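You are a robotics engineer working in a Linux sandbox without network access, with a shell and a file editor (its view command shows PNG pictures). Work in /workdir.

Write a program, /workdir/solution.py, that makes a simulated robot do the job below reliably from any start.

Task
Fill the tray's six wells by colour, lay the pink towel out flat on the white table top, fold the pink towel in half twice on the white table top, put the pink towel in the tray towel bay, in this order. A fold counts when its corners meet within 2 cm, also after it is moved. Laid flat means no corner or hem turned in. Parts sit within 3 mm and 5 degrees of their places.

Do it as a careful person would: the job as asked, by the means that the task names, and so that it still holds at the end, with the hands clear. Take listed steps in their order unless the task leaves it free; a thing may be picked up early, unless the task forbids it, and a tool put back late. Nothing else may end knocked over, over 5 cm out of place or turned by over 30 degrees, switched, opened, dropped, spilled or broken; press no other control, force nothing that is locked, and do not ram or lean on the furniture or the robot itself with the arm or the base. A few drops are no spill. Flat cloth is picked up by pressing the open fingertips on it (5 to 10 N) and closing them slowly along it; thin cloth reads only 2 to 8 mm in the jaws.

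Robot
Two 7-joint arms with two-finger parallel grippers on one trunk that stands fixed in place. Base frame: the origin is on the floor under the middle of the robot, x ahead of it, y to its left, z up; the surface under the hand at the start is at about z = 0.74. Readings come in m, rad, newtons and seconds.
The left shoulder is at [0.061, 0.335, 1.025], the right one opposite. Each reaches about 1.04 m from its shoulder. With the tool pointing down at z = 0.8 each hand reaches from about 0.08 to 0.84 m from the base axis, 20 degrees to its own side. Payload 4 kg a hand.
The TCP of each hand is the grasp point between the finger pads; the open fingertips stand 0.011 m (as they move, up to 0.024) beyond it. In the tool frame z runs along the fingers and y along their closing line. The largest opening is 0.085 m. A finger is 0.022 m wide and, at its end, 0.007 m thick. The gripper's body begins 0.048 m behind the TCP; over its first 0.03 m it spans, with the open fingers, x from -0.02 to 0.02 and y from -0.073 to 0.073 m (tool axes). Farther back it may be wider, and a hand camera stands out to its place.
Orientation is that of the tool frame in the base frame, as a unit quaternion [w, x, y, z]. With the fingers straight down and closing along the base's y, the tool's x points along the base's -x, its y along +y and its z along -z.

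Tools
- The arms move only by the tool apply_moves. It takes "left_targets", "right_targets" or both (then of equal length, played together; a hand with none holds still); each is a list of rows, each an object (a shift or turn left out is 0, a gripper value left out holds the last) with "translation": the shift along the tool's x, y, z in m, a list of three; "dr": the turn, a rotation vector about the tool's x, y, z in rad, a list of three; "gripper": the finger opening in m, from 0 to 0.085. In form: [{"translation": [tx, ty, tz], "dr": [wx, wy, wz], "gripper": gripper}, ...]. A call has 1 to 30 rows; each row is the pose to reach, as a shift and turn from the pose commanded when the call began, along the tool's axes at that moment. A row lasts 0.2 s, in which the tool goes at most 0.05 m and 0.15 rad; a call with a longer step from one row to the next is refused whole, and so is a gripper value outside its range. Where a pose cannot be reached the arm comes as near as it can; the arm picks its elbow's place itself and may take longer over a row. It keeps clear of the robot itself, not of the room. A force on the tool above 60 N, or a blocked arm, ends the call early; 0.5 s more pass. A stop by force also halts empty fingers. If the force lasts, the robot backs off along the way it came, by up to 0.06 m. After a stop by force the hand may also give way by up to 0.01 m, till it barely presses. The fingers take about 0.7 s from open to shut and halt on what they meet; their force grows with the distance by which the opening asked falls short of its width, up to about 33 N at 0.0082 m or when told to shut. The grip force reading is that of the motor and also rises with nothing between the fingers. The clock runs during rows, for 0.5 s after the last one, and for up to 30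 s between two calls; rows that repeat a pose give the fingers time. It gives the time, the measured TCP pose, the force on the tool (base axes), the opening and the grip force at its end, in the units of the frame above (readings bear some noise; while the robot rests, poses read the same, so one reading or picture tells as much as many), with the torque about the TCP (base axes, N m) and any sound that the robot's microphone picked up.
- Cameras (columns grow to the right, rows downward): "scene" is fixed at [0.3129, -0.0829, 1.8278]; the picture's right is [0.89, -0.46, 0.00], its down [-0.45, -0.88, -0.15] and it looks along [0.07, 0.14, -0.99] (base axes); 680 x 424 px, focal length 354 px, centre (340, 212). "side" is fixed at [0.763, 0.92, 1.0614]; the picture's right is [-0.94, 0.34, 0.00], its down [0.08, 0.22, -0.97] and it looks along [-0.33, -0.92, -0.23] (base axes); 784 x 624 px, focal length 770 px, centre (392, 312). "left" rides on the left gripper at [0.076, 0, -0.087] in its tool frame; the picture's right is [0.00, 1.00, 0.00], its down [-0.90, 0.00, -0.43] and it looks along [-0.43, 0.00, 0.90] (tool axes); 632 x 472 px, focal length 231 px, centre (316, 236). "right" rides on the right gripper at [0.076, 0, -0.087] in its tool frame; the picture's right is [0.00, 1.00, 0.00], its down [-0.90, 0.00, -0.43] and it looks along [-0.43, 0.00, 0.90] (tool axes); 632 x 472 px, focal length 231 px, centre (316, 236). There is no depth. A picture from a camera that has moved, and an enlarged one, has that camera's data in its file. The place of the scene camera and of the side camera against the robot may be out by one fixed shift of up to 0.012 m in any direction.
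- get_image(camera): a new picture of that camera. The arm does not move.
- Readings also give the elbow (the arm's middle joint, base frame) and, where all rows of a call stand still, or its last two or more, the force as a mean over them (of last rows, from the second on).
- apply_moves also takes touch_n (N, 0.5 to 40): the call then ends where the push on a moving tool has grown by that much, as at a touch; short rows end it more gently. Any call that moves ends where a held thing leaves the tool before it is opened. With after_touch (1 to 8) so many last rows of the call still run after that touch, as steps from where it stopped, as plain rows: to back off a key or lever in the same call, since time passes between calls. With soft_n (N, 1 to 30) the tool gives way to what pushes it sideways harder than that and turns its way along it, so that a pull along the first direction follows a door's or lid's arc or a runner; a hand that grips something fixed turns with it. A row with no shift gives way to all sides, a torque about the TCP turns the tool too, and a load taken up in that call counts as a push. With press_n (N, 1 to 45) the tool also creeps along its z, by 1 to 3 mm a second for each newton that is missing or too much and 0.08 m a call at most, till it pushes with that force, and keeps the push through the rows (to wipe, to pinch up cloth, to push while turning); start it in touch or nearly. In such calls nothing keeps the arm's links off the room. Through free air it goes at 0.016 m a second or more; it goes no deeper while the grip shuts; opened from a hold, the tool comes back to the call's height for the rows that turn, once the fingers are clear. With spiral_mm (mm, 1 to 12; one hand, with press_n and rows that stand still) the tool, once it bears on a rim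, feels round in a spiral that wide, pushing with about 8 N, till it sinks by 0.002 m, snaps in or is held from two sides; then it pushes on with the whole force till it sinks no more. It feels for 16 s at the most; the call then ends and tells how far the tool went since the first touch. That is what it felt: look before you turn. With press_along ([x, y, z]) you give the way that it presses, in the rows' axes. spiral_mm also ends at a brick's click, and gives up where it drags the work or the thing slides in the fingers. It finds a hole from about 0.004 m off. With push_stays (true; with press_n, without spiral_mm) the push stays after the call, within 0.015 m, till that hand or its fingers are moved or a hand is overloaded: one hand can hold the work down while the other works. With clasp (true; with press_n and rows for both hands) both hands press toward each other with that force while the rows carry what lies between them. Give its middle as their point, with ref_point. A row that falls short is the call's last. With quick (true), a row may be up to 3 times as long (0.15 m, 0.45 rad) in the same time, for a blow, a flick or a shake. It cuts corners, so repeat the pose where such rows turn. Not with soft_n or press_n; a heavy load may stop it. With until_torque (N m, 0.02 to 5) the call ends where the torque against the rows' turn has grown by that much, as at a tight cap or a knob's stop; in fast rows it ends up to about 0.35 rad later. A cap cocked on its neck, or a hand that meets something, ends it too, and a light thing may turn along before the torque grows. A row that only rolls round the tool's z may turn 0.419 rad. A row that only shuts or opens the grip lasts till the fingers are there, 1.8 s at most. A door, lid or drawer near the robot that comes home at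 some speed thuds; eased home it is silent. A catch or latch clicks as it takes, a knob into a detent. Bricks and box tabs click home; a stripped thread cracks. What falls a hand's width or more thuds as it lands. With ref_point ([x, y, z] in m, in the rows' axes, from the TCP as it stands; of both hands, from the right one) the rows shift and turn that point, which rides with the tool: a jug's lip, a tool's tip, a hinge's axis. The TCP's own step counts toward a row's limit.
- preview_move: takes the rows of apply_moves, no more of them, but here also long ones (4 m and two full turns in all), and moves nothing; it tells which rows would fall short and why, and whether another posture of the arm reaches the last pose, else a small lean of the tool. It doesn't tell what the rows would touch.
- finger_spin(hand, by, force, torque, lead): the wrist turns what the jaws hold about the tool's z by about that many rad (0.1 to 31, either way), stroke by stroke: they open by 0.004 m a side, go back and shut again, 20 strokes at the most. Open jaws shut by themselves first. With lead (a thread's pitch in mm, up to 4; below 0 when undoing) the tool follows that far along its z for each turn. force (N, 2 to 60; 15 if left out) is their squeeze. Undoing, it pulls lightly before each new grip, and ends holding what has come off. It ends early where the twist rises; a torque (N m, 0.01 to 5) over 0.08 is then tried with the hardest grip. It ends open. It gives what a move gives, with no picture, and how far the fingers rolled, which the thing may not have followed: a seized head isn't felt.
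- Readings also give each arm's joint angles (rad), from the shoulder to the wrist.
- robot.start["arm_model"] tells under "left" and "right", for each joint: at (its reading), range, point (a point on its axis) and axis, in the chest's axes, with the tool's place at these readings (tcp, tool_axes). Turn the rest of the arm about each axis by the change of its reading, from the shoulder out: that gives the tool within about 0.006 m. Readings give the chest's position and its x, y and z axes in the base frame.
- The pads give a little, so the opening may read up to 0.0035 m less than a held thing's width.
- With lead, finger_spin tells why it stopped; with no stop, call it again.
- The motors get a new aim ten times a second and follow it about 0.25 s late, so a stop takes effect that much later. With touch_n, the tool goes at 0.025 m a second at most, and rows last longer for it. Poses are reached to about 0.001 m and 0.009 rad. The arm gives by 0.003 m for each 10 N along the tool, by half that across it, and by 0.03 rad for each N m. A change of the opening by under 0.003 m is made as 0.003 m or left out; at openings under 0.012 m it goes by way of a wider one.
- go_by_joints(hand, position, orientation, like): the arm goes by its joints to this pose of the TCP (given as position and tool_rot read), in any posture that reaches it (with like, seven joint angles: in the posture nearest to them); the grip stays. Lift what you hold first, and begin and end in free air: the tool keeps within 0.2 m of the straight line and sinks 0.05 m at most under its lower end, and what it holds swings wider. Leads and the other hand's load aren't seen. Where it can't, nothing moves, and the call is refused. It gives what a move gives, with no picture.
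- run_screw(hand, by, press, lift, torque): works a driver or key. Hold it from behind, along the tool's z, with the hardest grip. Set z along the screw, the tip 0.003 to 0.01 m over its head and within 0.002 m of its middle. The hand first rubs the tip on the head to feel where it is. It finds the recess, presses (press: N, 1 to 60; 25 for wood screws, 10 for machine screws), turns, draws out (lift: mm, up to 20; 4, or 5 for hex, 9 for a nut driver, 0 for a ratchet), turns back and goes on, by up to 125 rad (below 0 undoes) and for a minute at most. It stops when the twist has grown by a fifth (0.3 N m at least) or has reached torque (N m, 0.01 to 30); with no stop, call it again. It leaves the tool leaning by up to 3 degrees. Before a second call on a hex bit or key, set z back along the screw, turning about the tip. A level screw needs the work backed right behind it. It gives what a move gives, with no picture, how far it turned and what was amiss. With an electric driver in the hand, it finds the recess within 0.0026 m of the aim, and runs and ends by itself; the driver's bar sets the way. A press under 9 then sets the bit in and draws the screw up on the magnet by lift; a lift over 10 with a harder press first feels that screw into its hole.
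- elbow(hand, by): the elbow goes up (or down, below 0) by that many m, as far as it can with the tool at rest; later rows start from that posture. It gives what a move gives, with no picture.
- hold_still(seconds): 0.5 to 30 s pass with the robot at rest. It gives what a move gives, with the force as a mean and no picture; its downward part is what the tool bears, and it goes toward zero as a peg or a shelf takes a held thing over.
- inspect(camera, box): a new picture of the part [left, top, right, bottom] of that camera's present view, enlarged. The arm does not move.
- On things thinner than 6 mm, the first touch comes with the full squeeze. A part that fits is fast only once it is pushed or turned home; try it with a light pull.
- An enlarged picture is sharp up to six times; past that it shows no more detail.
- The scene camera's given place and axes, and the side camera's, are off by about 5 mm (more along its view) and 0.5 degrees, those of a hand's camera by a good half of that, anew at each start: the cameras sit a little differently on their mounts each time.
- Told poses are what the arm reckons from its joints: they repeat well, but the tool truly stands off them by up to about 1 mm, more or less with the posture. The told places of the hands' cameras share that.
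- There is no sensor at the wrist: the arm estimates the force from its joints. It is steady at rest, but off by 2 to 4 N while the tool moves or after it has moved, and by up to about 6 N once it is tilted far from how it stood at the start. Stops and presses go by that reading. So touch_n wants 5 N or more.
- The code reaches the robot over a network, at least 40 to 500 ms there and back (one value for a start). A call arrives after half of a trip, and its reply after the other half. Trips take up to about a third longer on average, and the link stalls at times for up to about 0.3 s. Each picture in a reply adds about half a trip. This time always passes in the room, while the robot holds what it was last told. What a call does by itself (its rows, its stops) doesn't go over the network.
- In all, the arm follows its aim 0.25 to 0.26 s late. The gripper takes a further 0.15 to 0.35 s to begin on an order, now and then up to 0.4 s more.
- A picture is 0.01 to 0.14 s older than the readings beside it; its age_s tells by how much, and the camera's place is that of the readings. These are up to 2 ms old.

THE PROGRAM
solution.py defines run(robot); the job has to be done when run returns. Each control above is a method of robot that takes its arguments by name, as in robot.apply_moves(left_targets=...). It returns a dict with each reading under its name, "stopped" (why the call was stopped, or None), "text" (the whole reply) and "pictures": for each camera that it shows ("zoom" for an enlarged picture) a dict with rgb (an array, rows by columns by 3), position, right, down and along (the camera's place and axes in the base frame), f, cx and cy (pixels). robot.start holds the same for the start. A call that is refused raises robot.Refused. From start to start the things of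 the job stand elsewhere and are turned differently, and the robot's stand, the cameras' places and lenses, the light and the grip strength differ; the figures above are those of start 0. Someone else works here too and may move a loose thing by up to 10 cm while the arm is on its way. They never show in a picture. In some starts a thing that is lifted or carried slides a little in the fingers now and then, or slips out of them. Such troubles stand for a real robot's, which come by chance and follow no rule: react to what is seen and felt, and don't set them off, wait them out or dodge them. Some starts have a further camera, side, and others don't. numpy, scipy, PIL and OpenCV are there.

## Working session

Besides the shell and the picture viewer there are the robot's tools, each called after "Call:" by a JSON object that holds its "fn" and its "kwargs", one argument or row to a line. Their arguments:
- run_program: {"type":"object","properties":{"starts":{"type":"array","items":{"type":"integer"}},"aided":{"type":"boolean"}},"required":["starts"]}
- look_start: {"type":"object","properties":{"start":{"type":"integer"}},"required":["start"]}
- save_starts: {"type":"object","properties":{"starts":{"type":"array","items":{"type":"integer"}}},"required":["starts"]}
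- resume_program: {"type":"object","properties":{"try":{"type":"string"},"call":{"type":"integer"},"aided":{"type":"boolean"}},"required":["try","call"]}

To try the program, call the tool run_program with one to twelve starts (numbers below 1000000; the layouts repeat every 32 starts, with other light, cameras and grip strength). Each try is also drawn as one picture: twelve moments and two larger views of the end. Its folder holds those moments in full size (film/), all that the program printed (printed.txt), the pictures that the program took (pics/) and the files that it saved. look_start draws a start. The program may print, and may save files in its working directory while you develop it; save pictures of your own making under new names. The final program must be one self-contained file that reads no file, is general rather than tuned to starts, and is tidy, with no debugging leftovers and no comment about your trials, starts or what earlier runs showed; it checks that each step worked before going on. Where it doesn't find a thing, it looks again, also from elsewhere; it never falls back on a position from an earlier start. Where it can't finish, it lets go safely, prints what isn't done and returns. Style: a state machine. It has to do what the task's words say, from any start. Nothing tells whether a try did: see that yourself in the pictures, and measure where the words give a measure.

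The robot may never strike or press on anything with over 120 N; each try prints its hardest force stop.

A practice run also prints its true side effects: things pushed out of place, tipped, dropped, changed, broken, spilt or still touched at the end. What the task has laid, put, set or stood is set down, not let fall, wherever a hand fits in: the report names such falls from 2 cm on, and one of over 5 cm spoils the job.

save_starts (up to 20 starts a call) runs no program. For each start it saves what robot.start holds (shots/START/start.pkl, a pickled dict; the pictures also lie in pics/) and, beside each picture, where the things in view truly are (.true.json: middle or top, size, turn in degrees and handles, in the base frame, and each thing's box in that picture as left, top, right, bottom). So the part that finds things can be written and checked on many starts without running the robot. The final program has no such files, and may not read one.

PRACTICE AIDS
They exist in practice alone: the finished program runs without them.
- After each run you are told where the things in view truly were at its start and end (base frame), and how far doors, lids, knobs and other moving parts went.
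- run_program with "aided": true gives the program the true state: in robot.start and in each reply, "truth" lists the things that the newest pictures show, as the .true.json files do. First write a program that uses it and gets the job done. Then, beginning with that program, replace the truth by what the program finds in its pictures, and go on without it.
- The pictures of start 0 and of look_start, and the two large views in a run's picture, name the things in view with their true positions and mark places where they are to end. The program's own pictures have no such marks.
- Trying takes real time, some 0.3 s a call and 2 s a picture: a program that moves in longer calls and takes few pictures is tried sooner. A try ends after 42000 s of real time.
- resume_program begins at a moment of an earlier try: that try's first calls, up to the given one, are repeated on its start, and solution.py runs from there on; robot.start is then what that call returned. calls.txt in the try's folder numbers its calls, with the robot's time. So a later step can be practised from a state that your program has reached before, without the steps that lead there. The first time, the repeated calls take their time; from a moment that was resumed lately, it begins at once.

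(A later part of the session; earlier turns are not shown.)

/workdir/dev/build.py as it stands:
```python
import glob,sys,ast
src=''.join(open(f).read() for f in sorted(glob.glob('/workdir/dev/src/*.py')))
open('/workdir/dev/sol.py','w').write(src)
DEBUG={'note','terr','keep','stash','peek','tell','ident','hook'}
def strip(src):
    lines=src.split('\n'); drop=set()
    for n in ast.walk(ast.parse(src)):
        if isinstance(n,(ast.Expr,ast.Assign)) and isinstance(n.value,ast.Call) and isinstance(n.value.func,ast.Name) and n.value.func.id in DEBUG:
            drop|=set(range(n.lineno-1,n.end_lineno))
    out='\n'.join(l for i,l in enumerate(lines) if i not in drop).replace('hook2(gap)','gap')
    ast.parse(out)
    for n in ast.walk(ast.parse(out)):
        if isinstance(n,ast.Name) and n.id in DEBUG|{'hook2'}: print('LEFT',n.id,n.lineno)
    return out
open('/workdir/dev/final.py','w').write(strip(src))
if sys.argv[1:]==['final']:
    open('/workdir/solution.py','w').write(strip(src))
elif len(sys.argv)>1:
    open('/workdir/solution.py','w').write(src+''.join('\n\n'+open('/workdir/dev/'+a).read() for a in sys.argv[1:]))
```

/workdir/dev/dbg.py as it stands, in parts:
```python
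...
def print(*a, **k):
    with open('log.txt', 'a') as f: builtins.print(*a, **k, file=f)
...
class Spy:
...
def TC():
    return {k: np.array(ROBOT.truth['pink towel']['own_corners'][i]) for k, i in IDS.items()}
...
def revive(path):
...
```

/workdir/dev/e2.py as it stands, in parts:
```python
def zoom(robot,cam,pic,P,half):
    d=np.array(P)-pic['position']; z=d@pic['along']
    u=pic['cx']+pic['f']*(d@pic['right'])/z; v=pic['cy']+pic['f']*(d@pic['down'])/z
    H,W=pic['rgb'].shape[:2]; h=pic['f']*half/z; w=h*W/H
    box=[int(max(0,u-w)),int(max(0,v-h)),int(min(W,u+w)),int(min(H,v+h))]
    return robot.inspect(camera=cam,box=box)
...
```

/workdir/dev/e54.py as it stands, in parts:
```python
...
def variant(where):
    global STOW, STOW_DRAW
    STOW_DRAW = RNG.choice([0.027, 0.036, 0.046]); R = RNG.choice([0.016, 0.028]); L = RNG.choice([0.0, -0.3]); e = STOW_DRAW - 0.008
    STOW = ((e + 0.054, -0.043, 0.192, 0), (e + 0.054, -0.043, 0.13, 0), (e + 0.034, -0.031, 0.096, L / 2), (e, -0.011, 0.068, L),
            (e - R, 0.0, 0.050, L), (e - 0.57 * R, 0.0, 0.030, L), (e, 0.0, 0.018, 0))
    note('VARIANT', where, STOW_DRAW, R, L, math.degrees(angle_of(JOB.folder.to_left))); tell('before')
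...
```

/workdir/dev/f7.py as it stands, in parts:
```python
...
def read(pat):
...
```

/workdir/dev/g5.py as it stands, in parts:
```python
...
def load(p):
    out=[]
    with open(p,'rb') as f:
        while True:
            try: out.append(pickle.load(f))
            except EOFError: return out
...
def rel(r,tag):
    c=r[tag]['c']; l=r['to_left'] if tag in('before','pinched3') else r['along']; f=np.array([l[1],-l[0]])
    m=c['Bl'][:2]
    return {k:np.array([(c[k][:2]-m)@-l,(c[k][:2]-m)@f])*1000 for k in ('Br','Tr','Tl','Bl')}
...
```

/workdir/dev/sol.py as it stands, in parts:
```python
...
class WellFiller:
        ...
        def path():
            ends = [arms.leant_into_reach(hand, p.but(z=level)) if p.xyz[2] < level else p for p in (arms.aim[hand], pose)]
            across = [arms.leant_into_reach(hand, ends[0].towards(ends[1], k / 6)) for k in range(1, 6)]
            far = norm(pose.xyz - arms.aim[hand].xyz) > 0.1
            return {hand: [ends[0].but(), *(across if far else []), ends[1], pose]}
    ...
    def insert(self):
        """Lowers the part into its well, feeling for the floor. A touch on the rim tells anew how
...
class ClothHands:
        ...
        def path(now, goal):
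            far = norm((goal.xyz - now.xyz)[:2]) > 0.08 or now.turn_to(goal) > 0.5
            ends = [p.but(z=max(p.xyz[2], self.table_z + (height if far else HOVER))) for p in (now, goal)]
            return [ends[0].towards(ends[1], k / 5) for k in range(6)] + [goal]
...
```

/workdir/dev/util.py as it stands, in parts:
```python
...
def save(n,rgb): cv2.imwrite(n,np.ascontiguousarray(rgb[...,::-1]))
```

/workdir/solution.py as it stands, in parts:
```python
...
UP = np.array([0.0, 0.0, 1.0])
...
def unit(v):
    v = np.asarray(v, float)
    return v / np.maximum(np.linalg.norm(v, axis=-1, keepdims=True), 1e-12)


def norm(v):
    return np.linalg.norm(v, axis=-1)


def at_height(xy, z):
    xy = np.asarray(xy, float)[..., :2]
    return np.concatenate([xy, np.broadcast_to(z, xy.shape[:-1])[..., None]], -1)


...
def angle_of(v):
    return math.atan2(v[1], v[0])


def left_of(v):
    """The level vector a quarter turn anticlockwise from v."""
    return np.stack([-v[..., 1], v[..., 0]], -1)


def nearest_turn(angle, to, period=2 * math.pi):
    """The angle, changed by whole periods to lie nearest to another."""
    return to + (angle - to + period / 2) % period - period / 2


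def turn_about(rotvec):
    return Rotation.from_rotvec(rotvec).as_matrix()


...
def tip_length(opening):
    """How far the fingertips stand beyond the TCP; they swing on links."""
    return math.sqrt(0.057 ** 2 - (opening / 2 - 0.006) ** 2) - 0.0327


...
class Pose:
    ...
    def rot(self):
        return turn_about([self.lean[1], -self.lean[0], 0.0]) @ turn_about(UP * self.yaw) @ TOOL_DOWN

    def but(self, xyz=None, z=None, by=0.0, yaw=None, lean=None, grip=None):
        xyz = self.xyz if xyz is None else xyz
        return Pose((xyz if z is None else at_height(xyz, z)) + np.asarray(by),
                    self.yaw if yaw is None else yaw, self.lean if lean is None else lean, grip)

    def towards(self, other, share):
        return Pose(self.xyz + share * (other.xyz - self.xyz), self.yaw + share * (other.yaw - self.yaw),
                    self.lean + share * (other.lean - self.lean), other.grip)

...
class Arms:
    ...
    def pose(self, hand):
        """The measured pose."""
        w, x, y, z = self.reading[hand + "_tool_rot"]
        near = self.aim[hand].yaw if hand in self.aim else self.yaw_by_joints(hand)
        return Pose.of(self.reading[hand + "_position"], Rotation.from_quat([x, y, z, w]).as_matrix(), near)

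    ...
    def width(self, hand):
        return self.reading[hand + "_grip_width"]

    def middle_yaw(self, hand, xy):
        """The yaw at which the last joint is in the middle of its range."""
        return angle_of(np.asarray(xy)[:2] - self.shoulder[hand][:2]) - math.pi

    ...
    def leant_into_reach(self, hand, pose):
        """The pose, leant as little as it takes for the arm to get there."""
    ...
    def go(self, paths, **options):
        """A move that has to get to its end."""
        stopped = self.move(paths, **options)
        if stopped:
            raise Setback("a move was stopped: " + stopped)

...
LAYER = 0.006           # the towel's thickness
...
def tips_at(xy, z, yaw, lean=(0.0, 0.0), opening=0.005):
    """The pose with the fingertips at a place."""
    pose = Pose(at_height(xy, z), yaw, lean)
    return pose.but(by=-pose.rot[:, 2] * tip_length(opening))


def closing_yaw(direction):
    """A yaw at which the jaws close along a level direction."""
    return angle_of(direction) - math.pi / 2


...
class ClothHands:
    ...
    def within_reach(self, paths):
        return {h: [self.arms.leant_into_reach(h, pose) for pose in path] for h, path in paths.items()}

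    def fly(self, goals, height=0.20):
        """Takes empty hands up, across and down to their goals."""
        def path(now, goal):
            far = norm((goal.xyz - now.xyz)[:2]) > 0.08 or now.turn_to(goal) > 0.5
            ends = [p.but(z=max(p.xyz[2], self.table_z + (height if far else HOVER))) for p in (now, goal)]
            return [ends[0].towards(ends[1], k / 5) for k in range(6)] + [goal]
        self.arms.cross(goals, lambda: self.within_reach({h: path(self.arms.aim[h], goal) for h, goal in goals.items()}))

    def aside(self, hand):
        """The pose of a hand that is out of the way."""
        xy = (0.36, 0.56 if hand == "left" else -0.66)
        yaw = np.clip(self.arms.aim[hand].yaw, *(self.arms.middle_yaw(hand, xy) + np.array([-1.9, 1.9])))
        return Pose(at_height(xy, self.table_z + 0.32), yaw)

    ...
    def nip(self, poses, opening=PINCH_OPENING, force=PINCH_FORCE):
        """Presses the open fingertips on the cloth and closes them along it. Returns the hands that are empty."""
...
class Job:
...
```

```bash
cd /workdir/runs && cat > ../dev/g7.py <<'EOF'
import sys; sys.path.insert(0,'../dev')
from g5 import *
X=[];Y=[];M=[]
for p in sorted(glob.glob(sys.argv[1]+'/transfers.pkl')):
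    for r in load(p):
        if 'stowed' not in r: continue
        v=r['variant']; b=rel(r,'before'); a=rel(r,'stowed')
        ub=(b['Tl']+b['Bl'])/2; ua=(a['Tl']+a['Bl'])/2
        d=lambda k:(a[k]-ua)-(b[k]-ub)
        if r['carried']['w']<0.0100: continue
        X.append([1,v['STACK_GAP']*1000-8,v['STACK_OPENING']*1000-72,(v['STACK_LEAN']-.25)*100,v['STACK_FORCE']-14,v['STOW']==1,v['STOW']==2,(b['Br']-ub)[0],(b['Br']-ub)[1],(b['Tr']-b['Br'])[0],r['carried']['w']*1000-12.5])
        Y.append([*d('Br'),*d('Tr'),(a['Tl']-b['Tl'])[0],(a['Tl']-b['Tl'])[1]])
X=np.array(X,float);Y=np.array(Y);print(len(X))
names='1 gap open lean force p1 p2 Br_a Br_f Tr-Br w'.split()
print('mean',Y.mean(0).round(1),'std',Y.std(0).round(1))
B=np.linalg.lstsq(X,Y,rcond=None)[0]; res=Y-X@B; s=res.std(0); print('res',s.round(1))
se=np.sqrt(np.diag(np.linalg.inv(X.T@X)))[:,None]*s
print('       Br_a         Br_f         Tr_a         Tr_f         Tl_a        Tl_f')
for n,b,e in zip(names,B,se): print('%-6s'%n,' '.join('%6.2f(%4.1f)'%(x,x/y) for x,y in zip(b,e)))
EOF
python3 ../dev/g7.py '097_*'; for s in 80 83 84 87 89; do grep -nE "before" 097_start$s/log.txt | head -2 | cut -c1-150; done; head -5 097_start84/calls.txt; cat ../dev/dbg.py
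```

```text
94
mean [-3.5 -2.9 -2.2 -1.5 -1.7 -0.3] std [ 8.7 11.1  5.5  3.4  3.3  2.7]
res [8.  9.8 5.1 3.2 3.  2.4]
       Br_a         Br_f         Tr_a         Tr_f         Tl_a        Tl_f
1       -4.11(-2.7)  -1.72(-0.9)  -1.43(-1.5)  -1.24(-2.1)  -1.07(-1.9)  -1.13(-2.5)
gap      0.31( 0.9)  -0.57(-1.4)   0.01( 0.0)   0.06( 0.5)   0.09( 0.7)  -0.08(-0.8)
open    -0.13(-0.6)  -0.35(-1.3)   0.11( 0.8)  -0.20(-2.3)   0.02( 0.2)  -0.11(-1.5)
lean     0.01( 0.1)  -0.01(-0.1)  -0.13(-1.0)   0.05( 0.6)   0.06( 0.8)  -0.02(-0.3)
force    0.24( 0.9)   0.44( 1.4)   0.41( 2.4)  -0.14(-1.3)  -0.11(-1.1)  -0.09(-1.2)
p1      -1.84(-0.9)  -1.21(-0.5)  -0.76(-0.6)   0.37( 0.5)  -1.17(-1.5)   1.08( 1.7)
p2      -5.68(-2.2)  -9.43(-3.1)  -1.60(-1.0)  -0.93(-0.9)  -2.75(-2.9)   2.38( 3.1)
Br_a     0.07( 0.6)   0.29( 2.0)   0.07( 1.0)  -0.04(-0.9)  -0.06(-1.3)  -0.04(-1.2)
Br_f    -0.01(-0.1)   0.04( 0.3)   0.07( 1.1)   0.06( 1.3)   0.04( 1.0)   0.03( 1.0)
Tr-Br    0.33( 2.5)   0.31( 2.0)   0.07( 0.9)  -0.06(-1.2)  -0.07(-1.4)  -0.00(-0.0)
w        0.30( 0.4)   1.86( 2.1)   0.19( 0.4)   0.39( 1.4)   0.77( 2.9)  -0.03(-0.1)
276:   TELL before 648 Tr 599 -276 9 Tl 606 -277 22 Bl 600 -263 25 Br 604 -267 3 | 360 560 w40.0 605 -201 w40.0
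283:   TELL before 662 Tr 596 -257 7 Tl 604 -270 15 Bl 599 -257 25 Br 603 -249 3 | 360 560 w40.0 532 -236 w85.1
199:   TELL before 397 Tr 615 -220 10 Tl 616 -224 16 Bl 617 -210 21 Br 618 -213 5 | 361 560 w40.3 617 -143 w40.0
206:   TELL before 411 Tr 614 -210 7 Tl 613 -224 6 Bl 615 -213 18 Br 619 -201 4 | 360 560 w40.3 546 -183 w85.1
196:   TELL before 433 Tr 594 -231 7 Tl 594 -233 15 Bl 593 -224 24 Br 601 -222 5 | 360 560 w40.0 600 -157 w40.0
203:   TELL before 447 Tr 592 -227 9 Tl 597 -227 14 Bl 597 -222 24 Br 592 -227 3 | 360 560 w40.0 526 -192 w85.2
175:   TELL before 358 Tr 605 -220 9 Tl 606 -227 19 Bl 605 -211 23 Br 607 -216 4 | 359 561 w40.0 606 -151 w40.0
182:   TELL before 372 Tr 602 -223 9 Tl 603 -227 18 Bl 604 -213 24 Br 606 -216 3 | 360 559 w40.0 537 -181 w85.3
263:   TELL before 597 Tr 609 -215 9 Tl 612 -217 22 Bl 613 -205 23 Br 610 -212 4 | 360 560 w40.5 608 -141 w40.1
270:   TELL before 611 Tr 603 -220 8 Tl 611 -223 19 Bl 614 -208 21 Br 612 -214 4 | 360 560 w40.5 540 -181 w85.1
1 8.0 s go_by_joints
2 16.5 s go_by_joints
3 18.8 s apply_moves
4 18.9 s get_image
5 22.6 s apply_moves
np.set_printoptions(precision=4, suppress=True, linewidth=200)
ROBOT = None
import builtins
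def print(*a, **k):
    with open('log.txt', 'a') as f: builtins.print(*a, **k, file=f)
def note(*a):
    print(f"[{JOB.arms.reading['time']:6.1f}]", *[round(float(x), 4) if isinstance(x, (float, np.floating)) else x for x in a])
class Spy:
    def __init__(self, robot):
        self._r = robot; self.start = robot.start; self.Refused = robot.Refused; self.truth = {}; self.n = 0; self.aided = 'truth' in robot.start
        self._see(robot.start)
    def _see(self, r):
        for t in r.get('truth', []) or []: self.truth[t['name']] = t
    def __getattr__(self, name):
        def call(**k):
            r = getattr(self._r, name)(**k); self.n += 1; self._see(r)
            snd = [l for l in r['text'].split('\n') if 'sound' in l.lower() or 'heard' in l.lower()]
            if snd: print('   SOUND', self.n, snd)
            if r.get('stopped') and 'as much as was asked' not in r['stopped']: print('   STOP', self.n, r['stopped'])
            if 'out of reach' in r['text']: print('   REACH', self.n, [l for l in r['text'].split('\n') if 'out of reach' in l])
            return r
        return call
def terr(part):
    t = [v for k, v in ROBOT.truth.items() if k.startswith(part.kind.colour)]
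    if not t: return ''
    t = t[0]
    return 'err ' + str(((part.at(part.kind.height / 2) - t['centre']) * 1000).round(1)) + (' TILT %s' % t['tilt'] if t['tilt'] else '')
import pickle, time
NK = 0
def plain(o):
    if isinstance(o, View): return dict(rgb=np.clip(o.raw, 0, 255).astype(np.uint8), f=o.f, cx=o.centre[0], cy=o.centre[1], position=o.place, right=o.axes[:, 0], down=o.axes[:, 1], along=o.axes[:, 2], white=o.white, hidden=np.packbits(o.hidden > 0))
    if isinstance(o, Tray): return dict(top=o.top, rot=o.rot, wells=o.wells)
    if isinstance(o, list): return [plain(x) for x in o]
    return o
_vinit = View.__init__
def _vi(self, picture, *a, **k):
    _vinit(self, picture, *a, **k); self.raw = picture['rgb']
View.__init__ = _vi
def stash(tag, **things):
    global NK
    NK += 1
    if ROBOT.aided: ROBOT.get_image(camera='scene')
    things = {k: plain(v) for k, v in things.items()}
    things.update(truth=dict(ROBOT.truth), call=ROBOT.n, ids=dict(IDS), mount=JOB.eyes.mount, tray_=plain(JOB.wells.tray), place=JOB.cloth.place, folder={k: v for k, v in vars(JOB.folder).items() if k not in ('cloth', 'arms', 'eyes', 'wells')})
    pickle.dump(things, open(f'k{NK:02d}_{tag}.pkl', 'wb'))
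    t = ROBOT.truth.get('pink towel')
    print('   KEEP', NK, tag, 'call', ROBOT.n, t and t['lies_open'])
def keep(relief, low, high):
    stash('relief', views=relief.views, low=low, high=high)
def peek(tag):
    if 'side' in ROBOT.start['pictures']: ROBOT.get_image(camera='side')
def tell(tag):
    if ROBOT.aided:
        ROBOT.get_image(camera='scene')
        r = JOB.arms.reading
        print('   TELL', tag, ROBOT.n, ' '.join(f'{k} {v[0]*1000:.0f} {v[1]*1000:.0f} {v[2]*1000-740:.0f}' for k, v in TC().items()), '|', *[f"{r[h + '_position'][0]*1000:.0f} {r[h + '_position'][1]*1000:.0f} w{r[h + '_grip_width']*1000:.1f}" for h in HANDS])
USE_TRUTH = False
IDS = {}
def ident(corners):
    if ROBOT.aided:
        c = np.array(ROBOT.truth['pink towel']['own_corners'])
        IDS.update(zip(('Tr', 'Tl', 'Bl', 'Br'), norm(c[None, :, :2] - corners[:, None]).argmin(1).tolist()))
def TC():
    return {k: np.array(ROBOT.truth['pink towel']['own_corners'][i]) for k, i in IDS.items()}
def hook2(gap): return gap
def hook(hand, view, guess, outward, layers, reach, found):
    stash('corner', views=[view], hand=hand, guess=guess, outward=outward, layers=layers, reach=reach, found=found)
    if not ROBOT.aided: return found
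    true = TC()['Bl' if layers >= 3 else 'BT'[layers - 1] + hand[0]]
    print('   HOOK', hand, layers, 'true-guess', (outward @ (true[:2] - guess) * 1000).round(1), 'z', true[2], 'found-true', [(outward @ (f - true[:2]) * 1000).round(1) for f in found])
    if not found or norm(found[0] - true[:2]) > 0.007: print('   VISION MISS')
    return found
def revive(path):
    d = pickle.load(open(path, 'rb'))
    JOB.eyes.mount.update(d['mount']); JOB.wells.tray = Tray(**d['tray_']); JOB.cloth.place = d['place']
    IDS.update(d.get('ids', {}))
    JOB.wells.seated = {c: np.eye(3) for c in KINDS}
    for h in HANDS: JOB.arms.opening[h] = JOB.arms.width(h)
    for k, v in d.get('folder', {}).items(): setattr(JOB.folder, k, v)
    if 'low' in d:
        views = []
        for p in d['views']:
            v = View(p, p['white']); v.hidden = np.unpackbits(p['hidden'])[:v.height * v.width].reshape(v.height, v.width) * np.uint8(255); views.append(v)
        JOB.cloth.latest = Relief(views, d['low'], d['high'], 0.74); JOB.cloth.towel_at = JOB.cloth.latest.middle
def under_look(hand, tag):
    view = JOB.eyes.look(hand); p = JOB.arms.pose(hand)
    stash(tag, views=[view], hand=hand, xyz=p.xyz, rot=p.rot, width=JOB.arms.width(hand)); tell(tag)
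```

```bash
cd /workdir/dev && cat src/10*.py | head -330
```

```text
# ------------------------------------------------------------------ the arms

TOOL_DOWN = np.diag([-1.0, 1.0, -1.0])
FULL_OPEN = 0.085
ROW_TIME = 0.2
MAX_ROWS = 30
WRIST_TO_TCP = 0.309
WRIST_RANGE = (0.262, 0.718)      # distance of the wrist from the shoulder
YAW_RANGE = math.radians(135)     # to either side of the last joint's middle
REST_AT = {"left": (0.45, 0.35), "right": (0.42, -0.48)}
OUT_OF_REACH = "out of reach"


def tip_length(opening):
    """How far the fingertips stand beyond the TCP; they swing on links."""
    return math.sqrt(0.057 ** 2 - (opening / 2 - 0.006) ** 2) - 0.0327


def hand_boxes(opening):
    """The hand as boxes in the tool frame: an array of (low corner, high corner)."""
    gap, tip = opening / 2, tip_length(opening)
    finger = [((-0.011, gap, tip - 0.010), (0.011, gap + 0.008, tip)),
              ((-0.011, gap, tip - 0.036), (0.011, gap + 0.015, tip - 0.010)),
              ((-0.020, gap, -0.05), (0.020, min(gap + 0.042, 0.074), tip - 0.036))]
    mirrored = [((a[0], -b[1], a[2]), (b[0], -a[1], b[2])) for a, b in finger]
    rest = [((-0.022, -0.074, -0.085), (0.022, 0.074, -0.048)),
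            ((-0.047, -0.047, -0.300), (0.047, 0.047, -0.075)),
            ((-0.072, -0.018, -0.115), (-0.030, 0.018, -0.072)),
            ((0.040, -0.020, -0.125), (0.105, 0.020, -0.072))]
    return np.array(finger + mirrored + rest)


class Pose:
    """A place of the TCP. The tool points down, turned by yaw about the vertical
    (not wrapped), then leant so that the fingers point along the level vector lean."""

    def __init__(self, xyz, yaw, lean=(0.0, 0.0), grip=None):
        self.xyz = np.array(xyz, float)
        self.yaw = float(yaw)
        self.lean = np.array(lean, float)
        self.grip = grip

    @classmethod
    def of(cls, xyz, rot, near_yaw):
        z = rot[:, 2]
        lean = unit(z[:2]) * math.atan2(norm(z[:2]), -z[2])
        level = turn_about([lean[1], -lean[0], 0.0]).T @ rot @ TOOL_DOWN
        return cls(xyz, nearest_turn(angle_of(level[:, 0]), near_yaw), lean)

    def rot(self):
        return turn_about([self.lean[1], -self.lean[0], 0.0]) @ turn_about(UP * self.yaw) @ TOOL_DOWN

    def but(self, xyz=None, z=None, by=0.0, yaw=None, lean=None, grip=None):
        xyz = self.xyz if xyz is None else xyz
        return Pose((xyz if z is None else at_height(xyz, z)) + np.asarray(by),
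                    self.yaw if yaw is None else yaw, self.lean if lean is None else lean, grip)

    def towards(self, other, share):
        return Pose(self.xyz + share * (other.xyz - self.xyz), self.yaw + share * (other.yaw - self.yaw),
                    self.lean + share * (other.lean - self.lean), other.grip)

    def turn_to(self, other):
        """A bound on the angle through which the tool turns on its way to another pose."""
        leaning, most = norm(other.lean - self.lean), max(norm(self.lean), norm(other.lean))
        return math.hypot(abs(other.yaw - self.yaw) + leaning * most / 2, leaning)

    def clearance(self, opening, points):
        """The distance of each point from the hand."""
        local = ((points - self.xyz) @ self.rot)[:, None]
        boxes = hand_boxes(opening)
        return norm(np.maximum(np.maximum(boxes[:, 0] - local, local - boxes[:, 1]), 0)).min(1)


class Arms:
    """Moves the hands along paths of poses and keeps their latest readings."""

    def __init__(self, robot):
        self.robot = robot
        self.reading = robot.start
        chest = np.array(robot.start["chest position"])
        self.shoulder = {h: chest + robot.start["arm_model"][h]["point"][1] for h in HANDS}
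        self.opening = {h: FULL_OPEN for h in HANDS}
        self.aim = {}
        for h in HANDS:
            self.forget_aim(h)

    def pose(self, hand):
        """The measured pose."""
        w, x, y, z = self.reading[hand + "_tool_rot"]
        near = self.aim[hand].yaw if hand in self.aim else self.yaw_by_joints(hand)
        return Pose.of(self.reading[hand + "_position"], Rotation.from_quat([x, y, z, w]).as_matrix(), near)

    def yaw_by_joints(self, hand):
        roll = self.reading[hand + "_joint angles"][6] * -SIDES[hand]
        return self.middle_yaw(hand, self.reading[hand + "_position"]) + roll

    def forget_aim(self, hand):
        self.aim.pop(hand, None)
        self.aim[hand] = self.pose(hand)

    def width(self, hand):
        return self.reading[hand + "_grip_width"]

    def middle_yaw(self, hand, xy):
        """The yaw at which the last joint is in the middle of its range."""
        return angle_of(np.asarray(xy)[:2] - self.shoulder[hand][:2]) - math.pi

    def reaches(self, hand, pose):
        wrist = pose.xyz - WRIST_TO_TCP * pose.rot[:, 2]
        return (WRIST_RANGE[0] <= norm(wrist - self.shoulder[hand]) <= WRIST_RANGE[1]
                and abs(pose.yaw - self.middle_yaw(hand, wrist)) <= YAW_RANGE)

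    def leant_into_reach(self, hand, pose):
        """The pose, leant as little as it takes for the arm to get there."""
        outward = unit((pose.xyz - self.shoulder[hand])[:2])
        for lean in sorted(np.arange(-0.5, 1.1, 0.04), key=abs):
            leant = pose.but(lean=pose.lean + lean * outward, grip=pose.grip)
            if self.reaches(hand, leant):
                return leant
        return pose

    def move(self, paths, speed=0.24, rest=0, **options):
        """Goes through the poses given for each hand, all hands in step. Returns why
        it was stopped, or None; a pose that is not reached counts as a stop."""
        tracks = self._tracks({h: p if isinstance(p, list) else [p] for h, p in paths.items()}, speed, rest)
        count = len(next(iter(tracks.values())))
        start = 0
        while start < count:
            end = start + 1
            while end < min(count, start + MAX_ROWS) and all(
                    self.aim[h].turn_to(t[end]) < 2.9 for h, t in tracks.items()):
                end += 1
            stopped = self._play({h: t[start:end] for h, t in tracks.items()}, options)
            if stopped:
                return stopped
            start = end
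        return None

    def _tracks(self, paths, speed, rest):
        tracks = {h: [] for h in paths}
        last = {h: self.aim[h] for h in paths}
        for goals in zip(*paths.values()):
            goals = dict(zip(paths, goals))
            rows = max(max(norm(g.xyz - last[h].xyz) / (speed * ROW_TIME), last[h].turn_to(g) / 0.14)
                       for h, g in goals.items())
            rows = max(1, math.ceil(rows))
            for h, goal in goals.items():
                tracks[h] += [last[h].towards(goal, (i + 1) / rows) for i in range(rows)]
            last = goals
        return {h: t + t[-1:] * rest for h, t in tracks.items()}

    def _play(self, tracks, options):
        targets = {}
        for h, track in tracks.items():
            aim = self.aim[h]
            rows = targets[h + "_targets"] = []
            for pose in track:
                rows.append({"translation": (aim.rot.T @ (pose.xyz - aim.xyz)).tolist(),
                             "dr": Rotation.from_matrix(aim.rot.T @ pose.rot).as_rotvec().tolist()})
                if pose.grip is not None:
                    rows[-1]["gripper"] = self.opening[h] = float(np.clip(pose.grip, 0, FULL_OPEN))
        try:
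            self.reading = self.robot.apply_moves(**targets, **options)
        except self.robot.Refused as refusal:
            raise Setback(f"a move was refused: {refusal}") from None
        stopped = self.reading["stopped"]
        if not stopped and OUT_OF_REACH in self.reading["text"]:
            stopped = OUT_OF_REACH
        for h, track in tracks.items():
            measured = self.pose(h) if stopped else Pose.of(self.pose(h).xyz, self.pose(h).rot, track[-1].yaw)
            settled = not stopped and not options and norm(measured.xyz - track[-1].xyz) < 0.002
            self.aim[h] = track[-1].towards(measured, 0.3 if settled else 1.0)
        return stopped

    def go(self, paths, **options):
        """A move that has to get to its end."""
        stopped = self.move(paths, **options)
        if stopped:
            raise Setback("a move was stopped: " + stopped)

    def grip(self, hand, opening):
        return self.move({hand: self.aim[hand].but(grip=opening)})

    def easy_joints(self, hand, pose):
        """Roughly the joint angles that reach a pose with the elbow up."""
        middle = self.middle_yaw(hand, pose.xyz)
        return [-SIDES[hand] * (middle + math.pi), 0.5, 0.0, 1.5, 0.0, 1.1, -SIDES[hand] * (pose.yaw - middle)]

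    def wound_up(self, hand):
        """Whether the shoulder has drifted far from its easy posture."""
        joints = self.reading[hand + "_joint angles"]
        return abs(joints[0] - self.easy_joints(hand, self.aim[hand])[0]) > 1.3 or joints[1] < -0.1

    def unwind(self, hand):
        """Goes up, then through free air by the joints, and ends high over the table in the easy posture."""
        note('unwind', hand, self.reading[hand + '_joint angles'])
        if self.aim[hand].xyz[2] < TABLE_Z + 0.22:
            self.move({hand: self.leant_into_reach(hand, self.aim[hand].but(z=TABLE_Z + 0.28))})
        pose = Pose(at_height(REST_AT[hand], TABLE_Z + 0.30), self.middle_yaw(hand, REST_AT[hand]))
        x, y, z, w = Rotation.from_matrix(pose.rot).as_quat().tolist()
        try:
            self.reading = self.robot.go_by_joints(hand=hand, position=pose.xyz.tolist(),
                                                   orientation=[w, x, y, z], like=self.easy_joints(hand, pose))
        except self.robot.Refused as refusal:
            raise Setback(f"the {hand} arm finds no way: {refusal}") from None
        self.forget_aim(hand)

    def cross(self, hands, paths):
        """Moves through free air along the paths that a function lays from where the hands are. An
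        arm that has wound itself up, or that falls short, is brought into its easy posture first."""
        for last_try in (False, True):
            for hand in hands:
                if last_try or self.wound_up(hand):
                    self.unwind(hand)
            stopped = self.move(paths())
            if not stopped:
                return
            if last_try or stopped != OUT_OF_REACH:
                raise Setback("a move was stopped: " + stopped)
```

```bash
cd /workdir/dev && ls src; grep -n "def nip" -A32 src/60*.py; grep -n "def fly" -A40 src/60*.py; grep -n "def check_hold" -A12 src/60*.py; grep -n "def within_reach" -A10 src/60*.py; grep -n "def tips_at" -A12 src/*.py; cd ../runs; for s in 80 81 82 83 84 85 86 87 88 89 90 91; do echo $s $(grep -E "TELL before|KEEP" 097_start$s/log.txt | grep -B1 "TELL before" | grep -A1 KEEP | grep -v '^--' | awk '{ if ($1=="KEEP") printf "k%02d_%s ", $2, $3; else printf "%s | ", $3 }'); done
```

```text
00_head.py
10_motion.py
20_vision.py
30_things.py
35_astray.py
40_wells.py
45_rescue.py
50_relief.py
60_spread.py
70_fold.py
90_job.py
163:    def nip(self, poses, opening=PINCH_OPENING, force=PINCH_FORCE):
164-        """Presses the open fingertips on the cloth and closes them along it. Returns the hands that are empty."""
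165-        arms = self.arms
166-        self.fly({h: pose.but(by=UP * HOVER, grip=opening) for h, pose in poses.items()})
167-        arms.go({h: pose.but(by=UP * 0.008) for h, pose in poses.items()}, speed=0.15, rest=2)
168-        idle = {h: np.clip(arms.reading[h + "_force"][2], -1, 3) for h in poses}
169-        press = force + float(np.mean(list(idle.values())))
170-        for _ in range(4):
171-            arms.go({h: arms.aim[h].but() for h in poses}, rest=4, press_n=press)
172-            if all(arms.reading[h + "_force"][2] - idle[h] > force / 2 for h in poses):
173-                break
174-        arms.go({h: arms.aim[h].but(grip=0.0) for h in poses}, press_n=press)
175-        note('pinched', {h: arms.width(h) for h in poses}, idle)
176-        return [h for h in poses if arms.width(h) < EMPTY_JAWS]
177-
178-    def pinch(self, poses, opening=PINCH_OPENING, force=PINCH_FORCE):
179-        empty = self.nip(poses, opening, force)
180-        if empty:
181-            self.nip({h: poses[h] for h in empty}, opening, 9.5)
182-        self.check_hold(poses)
183-
184-    def check_hold(self, hands):
185-        for hand in hands:
186-            if self.arms.width(hand) < EMPTY_JAWS:
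187-                raise Setback(f"the {hand} hand has no hold on the towel")
188-
189-    def let_go(self, hands, opening=PINCH_OPENING):
190-        self.arms.go({h: self.arms.aim[h].but(grip=opening) for h in hands})
191-        self.arms.go(self.within_reach({h: [self.arms.aim[h].but(by=UP * HOVER)] for h in hands}))
192-
193-
194-# ------------------------------------------------------------------ laying the towel flat
195-
65:    def fly(self, goals, height=0.20):
66-        """Takes empty hands up, across and down to their goals."""
67-        def path(now, goal):
68-            far = norm((goal.xyz - now.xyz)[:2]) > 0.08 or now.turn_to(goal) > 0.5
69-            ends = [p.but(z=max(p.xyz[2], self.table_z + (height if far else HOVER))) for p in (now, goal)]
70-            return [ends[0].towards(ends[1], k / 5) for k in range(6)] + [goal]
71-        self.arms.cross(goals, lambda: self.within_reach({h: path(self.arms.aim[h], goal) for h, goal in goals.items()}))
72-
73-    def aside(self, hand):
74-        """The pose of a hand that is out of the way."""
75-        xy = (0.36, 0.56 if hand == "left" else -0.66)
76-        yaw = np.clip(self.arms.aim[hand].yaw, *(self.arms.middle_yaw(hand, xy) + np.array([-1.9, 1.9])))
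77-        return Pose(at_height(xy, self.table_z + 0.32), yaw)
78-
79-    # -- looking
80-
81-    def towel_bounds(self, view):
82-        """The corners of a box round the towel, if a view shows it."""
83-        places = grid((0.12, -0.85), (1.1, 0.7), 0.005)
84-        patch = largest_patch(plan_map([view], "pink", places, self.table_z + 2 * LAYER) > 0.5)
85-        return (places[patch].min(0), places[patch].max(0)) if patch.sum() > 200 else None
86-
87-    def find_towel(self):
88-        """Looks where the towel was last seen, then over the whole table. Returns a box round it."""
89-        known = [] if self.towel_at is None else [self.towel_at]
90-        for xy in known + [np.array(xy) for xy in ((0.62, 0.2), (0.5, -0.15), (0.45, 0.4))]:
91-            for _ in range(3):
92-                self.fly({"left": self.eyes.facing(xy, 0.44)[0], "right": self.aside("right")})
93-                bounds = self.towel_bounds(self.eyes.look("left"))
94-                if bounds is None:
95-                    break
96-                self.towel_at = np.mean(bounds, 0)
97-                if norm(self.towel_at - xy) < 0.08:
98-                    return bounds
99-                xy = self.towel_at
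100-        raise Setback("the towel is not in sight")
101-
102-    def relief(self):
103-        """Measures the towel in three enlarged pictures from different places."""
104-        low, high = self.find_towel()
105-        low, high = low - 0.025, high + 0.025
184:    def check_hold(self, hands):
185-        for hand in hands:
186-            if self.arms.width(hand) < EMPTY_JAWS:
187-                raise Setback(f"the {hand} hand has no hold on the towel")
188-
189-    def let_go(self, hands, opening=PINCH_OPENING):
190-        self.arms.go({h: self.arms.aim[h].but(grip=opening) for h in hands})
191-        self.arms.go(self.within_reach({h: [self.arms.aim[h].but(by=UP * HOVER)] for h in hands}))
192-
193-
194-# ------------------------------------------------------------------ laying the towel flat
195-
196-class Spreader:
62:    def within_reach(self, paths):
63-        return {h: [self.arms.leant_into_reach(h, pose) for pose in path] for h, path in paths.items()}
64-
65-    def fly(self, goals, height=0.20):
66-        """Takes empty hands up, across and down to their goals."""
67-        def path(now, goal):
68-            far = norm((goal.xyz - now.xyz)[:2]) > 0.08 or now.turn_to(goal) > 0.5
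69-            ends = [p.but(z=max(p.xyz[2], self.table_z + (height if far else HOVER))) for p in (now, goal)]
70-            return [ends[0].towards(ends[1], k / 5) for k in range(6)] + [goal]
71-        self.arms.cross(goals, lambda: self.within_reach({h: path(self.arms.aim[h], goal) for h, goal in goals.items()}))
72-
src/60_spread.py:16:def tips_at(xy, z, yaw, lean=(0.0, 0.0), opening=0.005):
src/60_spread.py-17-    """The pose with the fingertips at a place."""
src/60_spread.py-18-    pose = Pose(at_height(xy, z), yaw, lean)
src/60_spread.py-19-    return pose.but(by=-pose.rot[:, 2] * tip_length(opening))
src/60_spread.py-20-
src/60_spread.py-21-
src/60_spread.py-22-def closing_yaw(direction):
src/60_spread.py-23-    """A yaw at which the jaws close along a level direction."""
src/60_spread.py-24-    return angle_of(direction) - math.pi / 2
src/60_spread.py-25-
src/60_spread.py-26-
src/60_spread.py-27-def hand_points(pose):
src/60_spread.py-28-    """Points on the hand's boxes, for keeping the other hand off them."""
80 k37_corner 648 | k51_corner 941 |
81 k39_corner 721 | k60_corner 1091 |
82 k37_corner 790 | k67_corner 1209 |
83 k23_corner 397 | k47_corner 765 | k68_corner 1176 |
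84 k21_corner 433 | k59_corner 992 |
85 k24_corner 431 | k90_corner 1301 |
86 k19_corner 397 | k41_corner 815 | k62_corner 1117 |
87 k18_corner 358 | k43_corner 837 |
88 k47_corner 595 | k67_corner 857 |
89 k34_corner 597 |
90 k28_corner 464 | k108_corner 1348 |
91 k21_corner 445 | k83_corner 1249 |
```

```bash
cd /workdir/dev && cat > e59.py <<'EOF'
import glob as _g, json
J = json.load(open('/workdir/dev/variant.json'))
def corners2(): 
    ROBOT.get_image(camera='scene'); return TC()
def frame(f):
    box = np.array(ROBOT.truth['pink towel']['corners'])[:, :2]
    d = unit(np.roll(box, 1, 0) - box); f.to_left = d[(d @ f.to_left).argmax()]; f.to_far = -left_of(f.to_left)
    return box
def offsets(c, f):
    m = c['Bl'][:2]; cs = np.array(list(c.values()))[:, :2]
    return 'gap %2.0f |' % (norm(cs[:, None] - cs).max() * 1000) + ' '.join('%3.0f,%3.0f' % ((c[k][:2] - m) @ -f.to_left * 1000, (c[k][:2] - m) @ f.to_far * 1000) for k in ('Br', 'Tr', 'Tl'))
def show(tag, f, V):
    if tag not in V['shown']: return
    c = corners2(); a = JOB.arms.pose('right'); tip = a.xyz + a.rot[:, 2] * tip_length(JOB.arms.width('right')); z0 = tip[2] if tag == 'carried' else 0.74
    print('      %-8s' % tag, '  '.join('%4.0f%4.0f%4.0f' % ((c[k][:2] - tip[:2]) @ -f.to_left * 1000, (c[k][:2] - tip[:2]) @ f.to_far * 1000, (c[k][2] - z0) * 1000) for k in ('Br', 'Tr', 'Tl', 'Bl')))
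    if V.get('pics') and SIDE:
        s = SIDE; d = (tip + at_height([0, 0.03], -0.02) - s['position']); z = d @ s['along']; u, v = s['cx'] + s['f'] * (d @ s['right']) / z, s['cy'] + s['f'] * (d @ s['down']) / z
        r = s['f'] * 0.16 / z
        ROBOT.inspect(camera='side', box=[int(max(0, u - r)), int(v - 0.8 * r), int(u + r), int(v + 0.8 * r)])
def transfer(f, V, home):
    arms, cloth, hand = JOB.arms, JOB.cloth, 'right'
    c = corners2(); box = frame(f); cs = np.array(list(c.values()))[:, :2]; before = offsets(c, f); a0 = angle_of(f.to_left)
    corner = cs.mean(0); W = V['W']
    u = math.cos(V['angle']) * f.to_left - math.sin(V['angle']) * f.to_far
    hem = corner - V['side'] * f.to_far
    outermost = ((cs - corner) @ u).min()
    middle = hem + (outermost - V['gap'] + W / 2) * u
    yaw = nearest_turn(closing_yaw(u), arms.middle_yaw(hand, hem), math.pi)
    cloth.nip({hand: arms.leant_into_reach(hand, tips_at(middle, f.table_z + 2 * LAYER, yaw, V['lean'] * u, W))}, W, V['F'])
    ws = [arms.width(hand)]; show('pinched', f, V)
    end = home[0] - V['side'] * f.to_far; turn = nearest_turn(home[1] - a0, 0); u2 = turn_about(UP * turn)[:2, :2] @ u
    lift = [tips_at(hem + d * u, f.table_z + z, yaw, ln * u) for d, z, ln in V['lift']]
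    lay = [tips_at(end + a * u2, f.table_z + z, yaw + turn, lean * u2) for a, z, lean in V['path']]
    arms.go(cloth.within_reach({hand: lift + [lift[-1].towards(lay[0], k / 4) for k in range(1, 5)]}), speed=0.18, rest=2)
    ws.append(arms.width(hand)); show('carried', f, V)
    arms.go(cloth.within_reach({hand: lay[1:]}), speed=0.1); ws.append(arms.width(hand)); show('held', f, V)
    arms.go({hand: arms.aim[hand].but(grip=V['opening'], by=at_height(V['shift'][0] * u2, V['shift'][1]))})
    arms.go(cloth.within_reach({hand: [arms.aim[hand].but(by=-0.04 * arms.aim[hand].rot[:, 2]), arms.aim[hand].but(by=UP * 0.10)]}))
    c = corners2(); box2 = frame(f); t = ROBOT.truth['pink towel']; cs = np.array(list(c.values()))[:, :2]
    print('T', before, ' => ', offsets(c, f), ' w', *['%.1f' % (w * 1000) for w in ws], 'turn %.0f' % math.degrees(nearest_turn(angle_of(f.to_left) - home[1], 0)),
          'moved %.0f,%.0f' % ((cs.mean(0) - home[0]) @ f.to_left * 1000, (cs.mean(0) - home[0]) @ f.to_far * 1000), 'box %.0f,%.0f' % (np.ptp(box2 @ f.to_left) * 1000, np.ptp(box2 @ f.to_far) * 1000), 'top %.0f' % (t['top_z'] * 1000 - 740), t['lies_open'])
    return norm(cs[:, None] - cs).max()
def run(robot):
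    global JOB, ROBOT, SIDE
    key = min(J['starts'], key=lambda s: abs(J['starts'][s]['time'] - robot.start['time'])); S = J['starts'][key]
    n = len(_g.glob('/workdir/runs/[0-9]*_start' + key)) - S['first']; q = S['queue'][min(max(n, 0), len(S['queue']) - 1)]
    print('VARIANT', key, n, q, time.time())
    ROBOT = Spy(robot); JOB = Job(ROBOT); revive(S['revive']); f = JOB.folder
    try: SIDE = {k: np.array(v) for k, v in ROBOT.get_image(camera='side')['pictures']['side'].items()}
    except Exception: SIDE = None
    c = corners2(); frame(f); home = np.array(list(c.values()))[:, :2].mean(0), angle_of(f.to_left)
    JOB.cloth.fly({'left': JOB.cloth.aside('left')})
    for k in range(q.get('n', 3)):
        if transfer(f, dict(J['base'], **q), home) > 0.036: break
    print('END', time.time())
EOF
cat > mkv2.py <<'EOF'
import json, glob, sys, math
base = dict(W=0.072, gap=0.010, side=0.070, lean=0.24, F=14, angle=0.0, lift=[[0.035, 0.05, 0.25], [0.08, 0.11, 0.25], [0.13, 0.19, 0.25]],
  path=[(0.105, 0.19, 0.9), (0.110, 0.135, 0.9), (0.122, 0.108, 0.9), (0.100, 0.078, 0.9), (0.076, 0.052, 0.9), (0.060, 0.032, 0.7), (0.050, 0.022, 0.3)],
  shown=['pinched', 'carried', 'held'], opening=0.085, shift=[-0.010, 0.006])
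DIAG = dict(angle=math.pi / 4, side=0.0, lift=[[0.035, 0.05, 0.25], [0.08, 0.11, 0.25], [0.13, 0.18, 0.25], [0.18, 0.25, 0.25]],
  path=[(0.16, 0.25, 0.9), (0.17, 0.195, 0.9), (0.175, 0.16, 0.9), (0.135, 0.115, 0.9), (0.100, 0.078, 0.9), (0.076, 0.052, 0.9), (0.060, 0.032, 0.7), (0.050, 0.022, 0.3)])
POINTS = {'80': ('k37', 648), '81': ('k39', 721), '82': ('k37', 790), '83': ('k23', 397), '84': ('k21', 433), '85': ('k24', 431), '86': ('k19', 397), '87': ('k18', 358), '88': ('k47', 595), '89': ('k34', 597), '90': ('k28', 464), '91': ('k21', 445)}
queues = eval(sys.stdin.read()); starts = {}
for s, (k, call) in POINTS.items():
    t = [float(l.split()[1]) for l in open(f'/workdir/runs/097_start{s}/calls.txt') if l.split()[0] == str(call)][0]
    starts[s] = dict(time=t, revive=f'/workdir/runs/097_start{s}/{k}_corner.pkl', first=len(glob.glob(f'/workdir/runs/[0-9]*_start{s}')) + 1, queue=queues.get(s, queues.get('all')) if isinstance(queues, dict) else queues)
json.dump(dict(base=base, starts=starts), open('/workdir/dev/variant.json', 'w'))
print({s: v['time'] for s, v in starts.items()})
EOF
cat > lq.sh <<'EOF'
cd /workdir/runs; for d in $(ls -d [0-9]*_start* | sort | tail -$1); do echo -n "$d "; grep -E "^(VARIANT|T |END|.*STOP|.*REACH${2:+|      })" $d/log.txt | cut -c1-200; grep -A12 Traceback $d/printed.txt | tail -4; done; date
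EOF
echo "[dict(side=0.035, pics=1), dict(DIAG, pics=1)]" | python3 mkv2.py; python3 build.py dbg.py e59.py; cd ..; python3 -c "import solution; print('ok')"; python3 dev/undef.py solution.py | grep -v "unused"
```

```text
{'80': 947.1, '81': 1150.8, '82': 1201.3, '83': 604.4, '84': 696.5, '85': 651.2, '86': 705.6, '87': 539.8, '88': 776.5, '89': 1077.0, '90': 679.2, '91': 684.6}
ok
unread attrs set()
```

Call:
{"fn": "resume_program", "kwargs": {
  "try": "097_start85",
  "call": 431,
  "aided": true
}}

```text
start 85: the program ran to its end; ended at 724 s after 51 calls; force stops 0; side effects: none; picture: runs/098_start85/film.png
truly, at the start (base frame, m): green mask cup middle [0.502, 0.398, 0.763], turned -109.0 degrees; orange scrub pot middle [0.501, 0.253, 0.765], turned -117.0 degrees; blue toner flask middle [0.518, 0.166, 0.783], turned 152.0 degrees; black charcoal tub middle [0.549, -0.117, 0.766], turned 99.0 degrees; red balm stick middle [0.613, -0.103, 0.771], turned -82.0 degrees; purple face roller middle [0.668, 0.011, 0.796], turned 70.0 degrees; pink towel middle [0.713, 0.125, 0.759], its own corners [[0.723, 0.132, 0.743], [0.825, 0.089, 0.745], [0.602, 0.029, 0.743], [0.684, 0.255, 0.743]], 37% lying open; white table top top [0.558, -0.306, 0.74], turned 90.0 degrees; tray towel bay top [0.34, 0.175, 0.745], turned 90.0 degrees; facial tray middle [0.34, 0.219, 0.752], turned -90.0 degrees; roller holder middle [0.598, 0.344, 0.753], turned -90.0 degrees
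truly, at the end (base frame, m): green mask cup middle [0.414, 0.323, 0.768], turned -124.0 degrees; orange scrub pot middle [0.353, 0.343, 0.77], turned -86.0 degrees; blue toner flask middle [0.31, 0.301, 0.788], turned 137.0 degrees; black charcoal tub middle [0.256, 0.317, 0.771], turned 69.0 degrees; red balm stick middle [0.292, 0.349, 0.776], turned -15.0 degrees; purple face roller middle [0.362, 0.295, 0.801], turned 165.0 degrees; pink towel middle [0.561, -0.189, 0.756], its own corners [[0.609, -0.273, 0.743], [0.621, -0.276, 0.765], [0.619, -0.278, 0.752], [0.609, -0.277, 0.748]], 24% lying open; white table top top [0.558, -0.306, 0.74], turned 90.0 degrees; tray towel bay top [0.34, 0.175, 0.745], turned 90.0 degrees; facial tray middle [0.34, 0.219, 0.752], turned -90.0 degrees; roller holder middle [0.598, 0.344, 0.753], turned -90.0 degrees
```

Call:
{"fn": "resume_program", "kwargs": {
  "try": "097_start83",
  "call": 397,
  "aided": true
}}

```text
start 83: the program ran to its end; ended at 679 s after 51 calls; force stops 0; side effects: none; picture: runs/099_start83/film.png
truly, at the start (base frame, m): green mask cup middle [0.569, 0.403, 0.763], turned -114.0 degrees; orange scrub pot middle [0.61, 0.303, 0.765], turned -62.0 degrees; blue toner flask middle [0.549, 0.084, 0.783], turned 95.0 degrees; black charcoal tub middle [0.522, 0.014, 0.766], turned 124.0 degrees; red balm stick middle [0.462, 0.086, 0.771], turned 179.0 degrees; purple face roller middle [0.769, 0.411, 0.796], turned 156.0 degrees; pink towel middle [0.76, 0.219, 0.759], its own corners [[0.77, 0.226, 0.743], [0.873, 0.188, 0.748], [0.656, 0.117, 0.743], [0.722, 0.35, 0.743]], 37% lying open; white table top top [0.608, -0.256, 0.74], turned 90.0 degrees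; tray towel bay top [0.39, 0.225, 0.745], turned 90.0 degrees; facial tray middle [0.39, 0.269, 0.752], turned -90.0 degrees; roller holder middle [0.648, 0.393, 0.753], turned -90.0 degrees
truly, at the end (base frame, m): green mask cup middle [0.464, 0.374, 0.768], turned -128.0 degrees; orange scrub pot middle [0.402, 0.393, 0.77], turned -45.0 degrees; blue toner flask middle [0.36, 0.351, 0.788], turned 95.0 degrees; black charcoal tub middle [0.304, 0.366, 0.771], turned -174.0 degrees; red balm stick middle [0.342, 0.399, 0.776], turned -76.0 degrees; purple face roller middle [0.412, 0.345, 0.801], turned 180.0 degrees; pink towel middle [0.556, -0.136, 0.757], its own corners [[0.612, -0.222, 0.759], [0.609, -0.211, 0.743], [0.62, -0.21, 0.748], [0.609, -0.223, 0.747]], 24% lying open; white table top top [0.608, -0.256, 0.74], turned 90.0 degrees; tray towel bay top [0.39, 0.224, 0.745], turned 90.0 degrees; facial tray middle [0.39, 0.268, 0.752], turned -90.0 degrees
```

```bash
cd /workdir/dev && sh lq.sh 2 1; ls ../runs/098_start85/pics | head -50
```

```text
098_start85 VARIANT 85 0 {'side': 0.035, 'pics': 1} 1798936866.6529517
      pinched    14  26   6    11  21  19    16  34  36    -6  26  59
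      carried     9  24 -13    14  21   3    29  34  10    29  32  39
      held       14  25  15     8  21  30    20  33  47     2  30  71
T gap 18 | -0, -8  12,-13   7,  2  =>  gap 21 |  2,-14  10,-18   9, -3  w 14.4 12.2 11.0 turn -5 moved -1,-15 box 167,155 top 39 0.24
      pinched    16  27   5    15  23  11    26  30  30    -3  33  64
      carried     5  29 -13    10  25  -6    26  35   1    26  39  45
      held       12  28  13    11  25  25    23  30  43    -0  36  76
T gap 21 |  2,-14  10,-18   9, -3  =>  gap 25 |  1,-15  13,-21   7, -4  w 14.8 12.5 12.2 turn -6 moved -3,-6 box 165,155 top 42 0.25
      pinched    13  26   5    14  21   9    26  33  27    -7  30  63
      carried     7  26 -12    11  21  -8    30  34  -0    31  44  36
      held       12  26  15    13  22  21    25  34  40     0  38  73
T gap 25 |  1,-15  13,-21   7, -4  =>  gap 12 | -1,-12   3,-12   2, -2  w 14.1 12.2 11.8 turn -9 moved -2,-6 box 160,154 top 40 0.24
END 1798937245.213905
099_start83 VARIANT 83 0 {'side': 0.035, 'pics': 1} 1798938244.1667476
      pinched    13  33   6    14  30  14    20  28  23     5  30  52
      carried     6  31  -9    13  30   0    23  29   2    30  33  32
      held       10  33  17    11  31  29    17  28  36    10  32  66
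T gap 14 |  3,  1  10, -2  14, -1  =>  gap  9 | -5, -1  -2,  2   4, -2  w 16.3 12.2 11.5 turn -10 moved -7,-10 box 155,156 top 41 0.24
      pinched    19  28  10    15  36  22    23  29  21     6  37  61
      carried     6  31 -11    10  38   1    18  32  -4    26  41  40
      held       11  31  14     7  37  30    14  32  28     1  37  71
T gap  9 | -5, -1  -2,  2   4, -2  =>  gap 17 |  1, -7 -11,  4   2, -2  w 15.4 12.8 12.5 turn -4 moved 3,-3 box 157,156 top 40 0.24
      pinched    17  26   9    20  36  28    23  28  20    10  37  57
      carried    10  27 -11    20  38   0    19  32  -4    34  39  37
      held       13  27  13    18  37  29    19  30  29    12  39  69
T gap 17 |  1, -7 -11,  4   2, -2  =>  gap 17 |-11, -4 -13,  7   1, -3  w 15.7 13.4 12.8 turn -6 moved -0,-4 box 158,157 top 38 0.24
END 1798938624.396973
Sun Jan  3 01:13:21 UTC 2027
477_scene.json
477_scene.png
478_side.json
478_side.png
479_scene.json
479_scene.png
481_scene.json
481_scene.png
486_scene.json
486_scene.png
487_zoom.json
487_zoom.png
489_scene.json
489_scene.png
490_zoom.json
490_zoom.png
492_scene.json
492_scene.png
493_zoom.json
493_zoom.png
496_scene.json
496_scene.png
497_scene.json
497_scene.png
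502_scene.json
502_scene.png
503_zoom.json
503_zoom.png
505_scene.json
505_scene.png
506_zoom.json
506_zoom.png
508_scene.json
508_scene.png
509_zoom.json
509_zoom.png
512_scene.json
512_scene.png
513_scene.json
513_scene.png
518_scene.json
518_scene.png
519_zoom.json
519_zoom.png
521_scene.json
521_scene.png
522_zoom.json
522_zoom.png
524_scene.json
524_scene.png
```

```bash
cd /workdir/runs && python3 - <<'EOF'
from PIL import Image
import glob
fs=sorted(glob.glob('098_start85/pics/*zoom.png'))[:6]+sorted(glob.glob('099_start83/pics/*zoom.png'))[:3]
print(fs)
W,H=480,384
im=Image.new('RGB',(W*3,H*((len(fs)+2)//3)))
for i,f in enumerate(fs): im.paste(Image.open(f).resize((W,H)),(i%3*W,i//3*H))
im.save('/tmp/s.png')
EOF
```

```text
['098_start85/pics/487_zoom.png', '098_start85/pics/490_zoom.png', '098_start85/pics/493_zoom.png', '098_start85/pics/503_zoom.png', '098_start85/pics/506_zoom.png', '098_start85/pics/509_zoom.png', '099_start83/pics/454_zoom.png', '099_start83/pics/457_zoom.png', '099_start83/pics/460_zoom.png']
```

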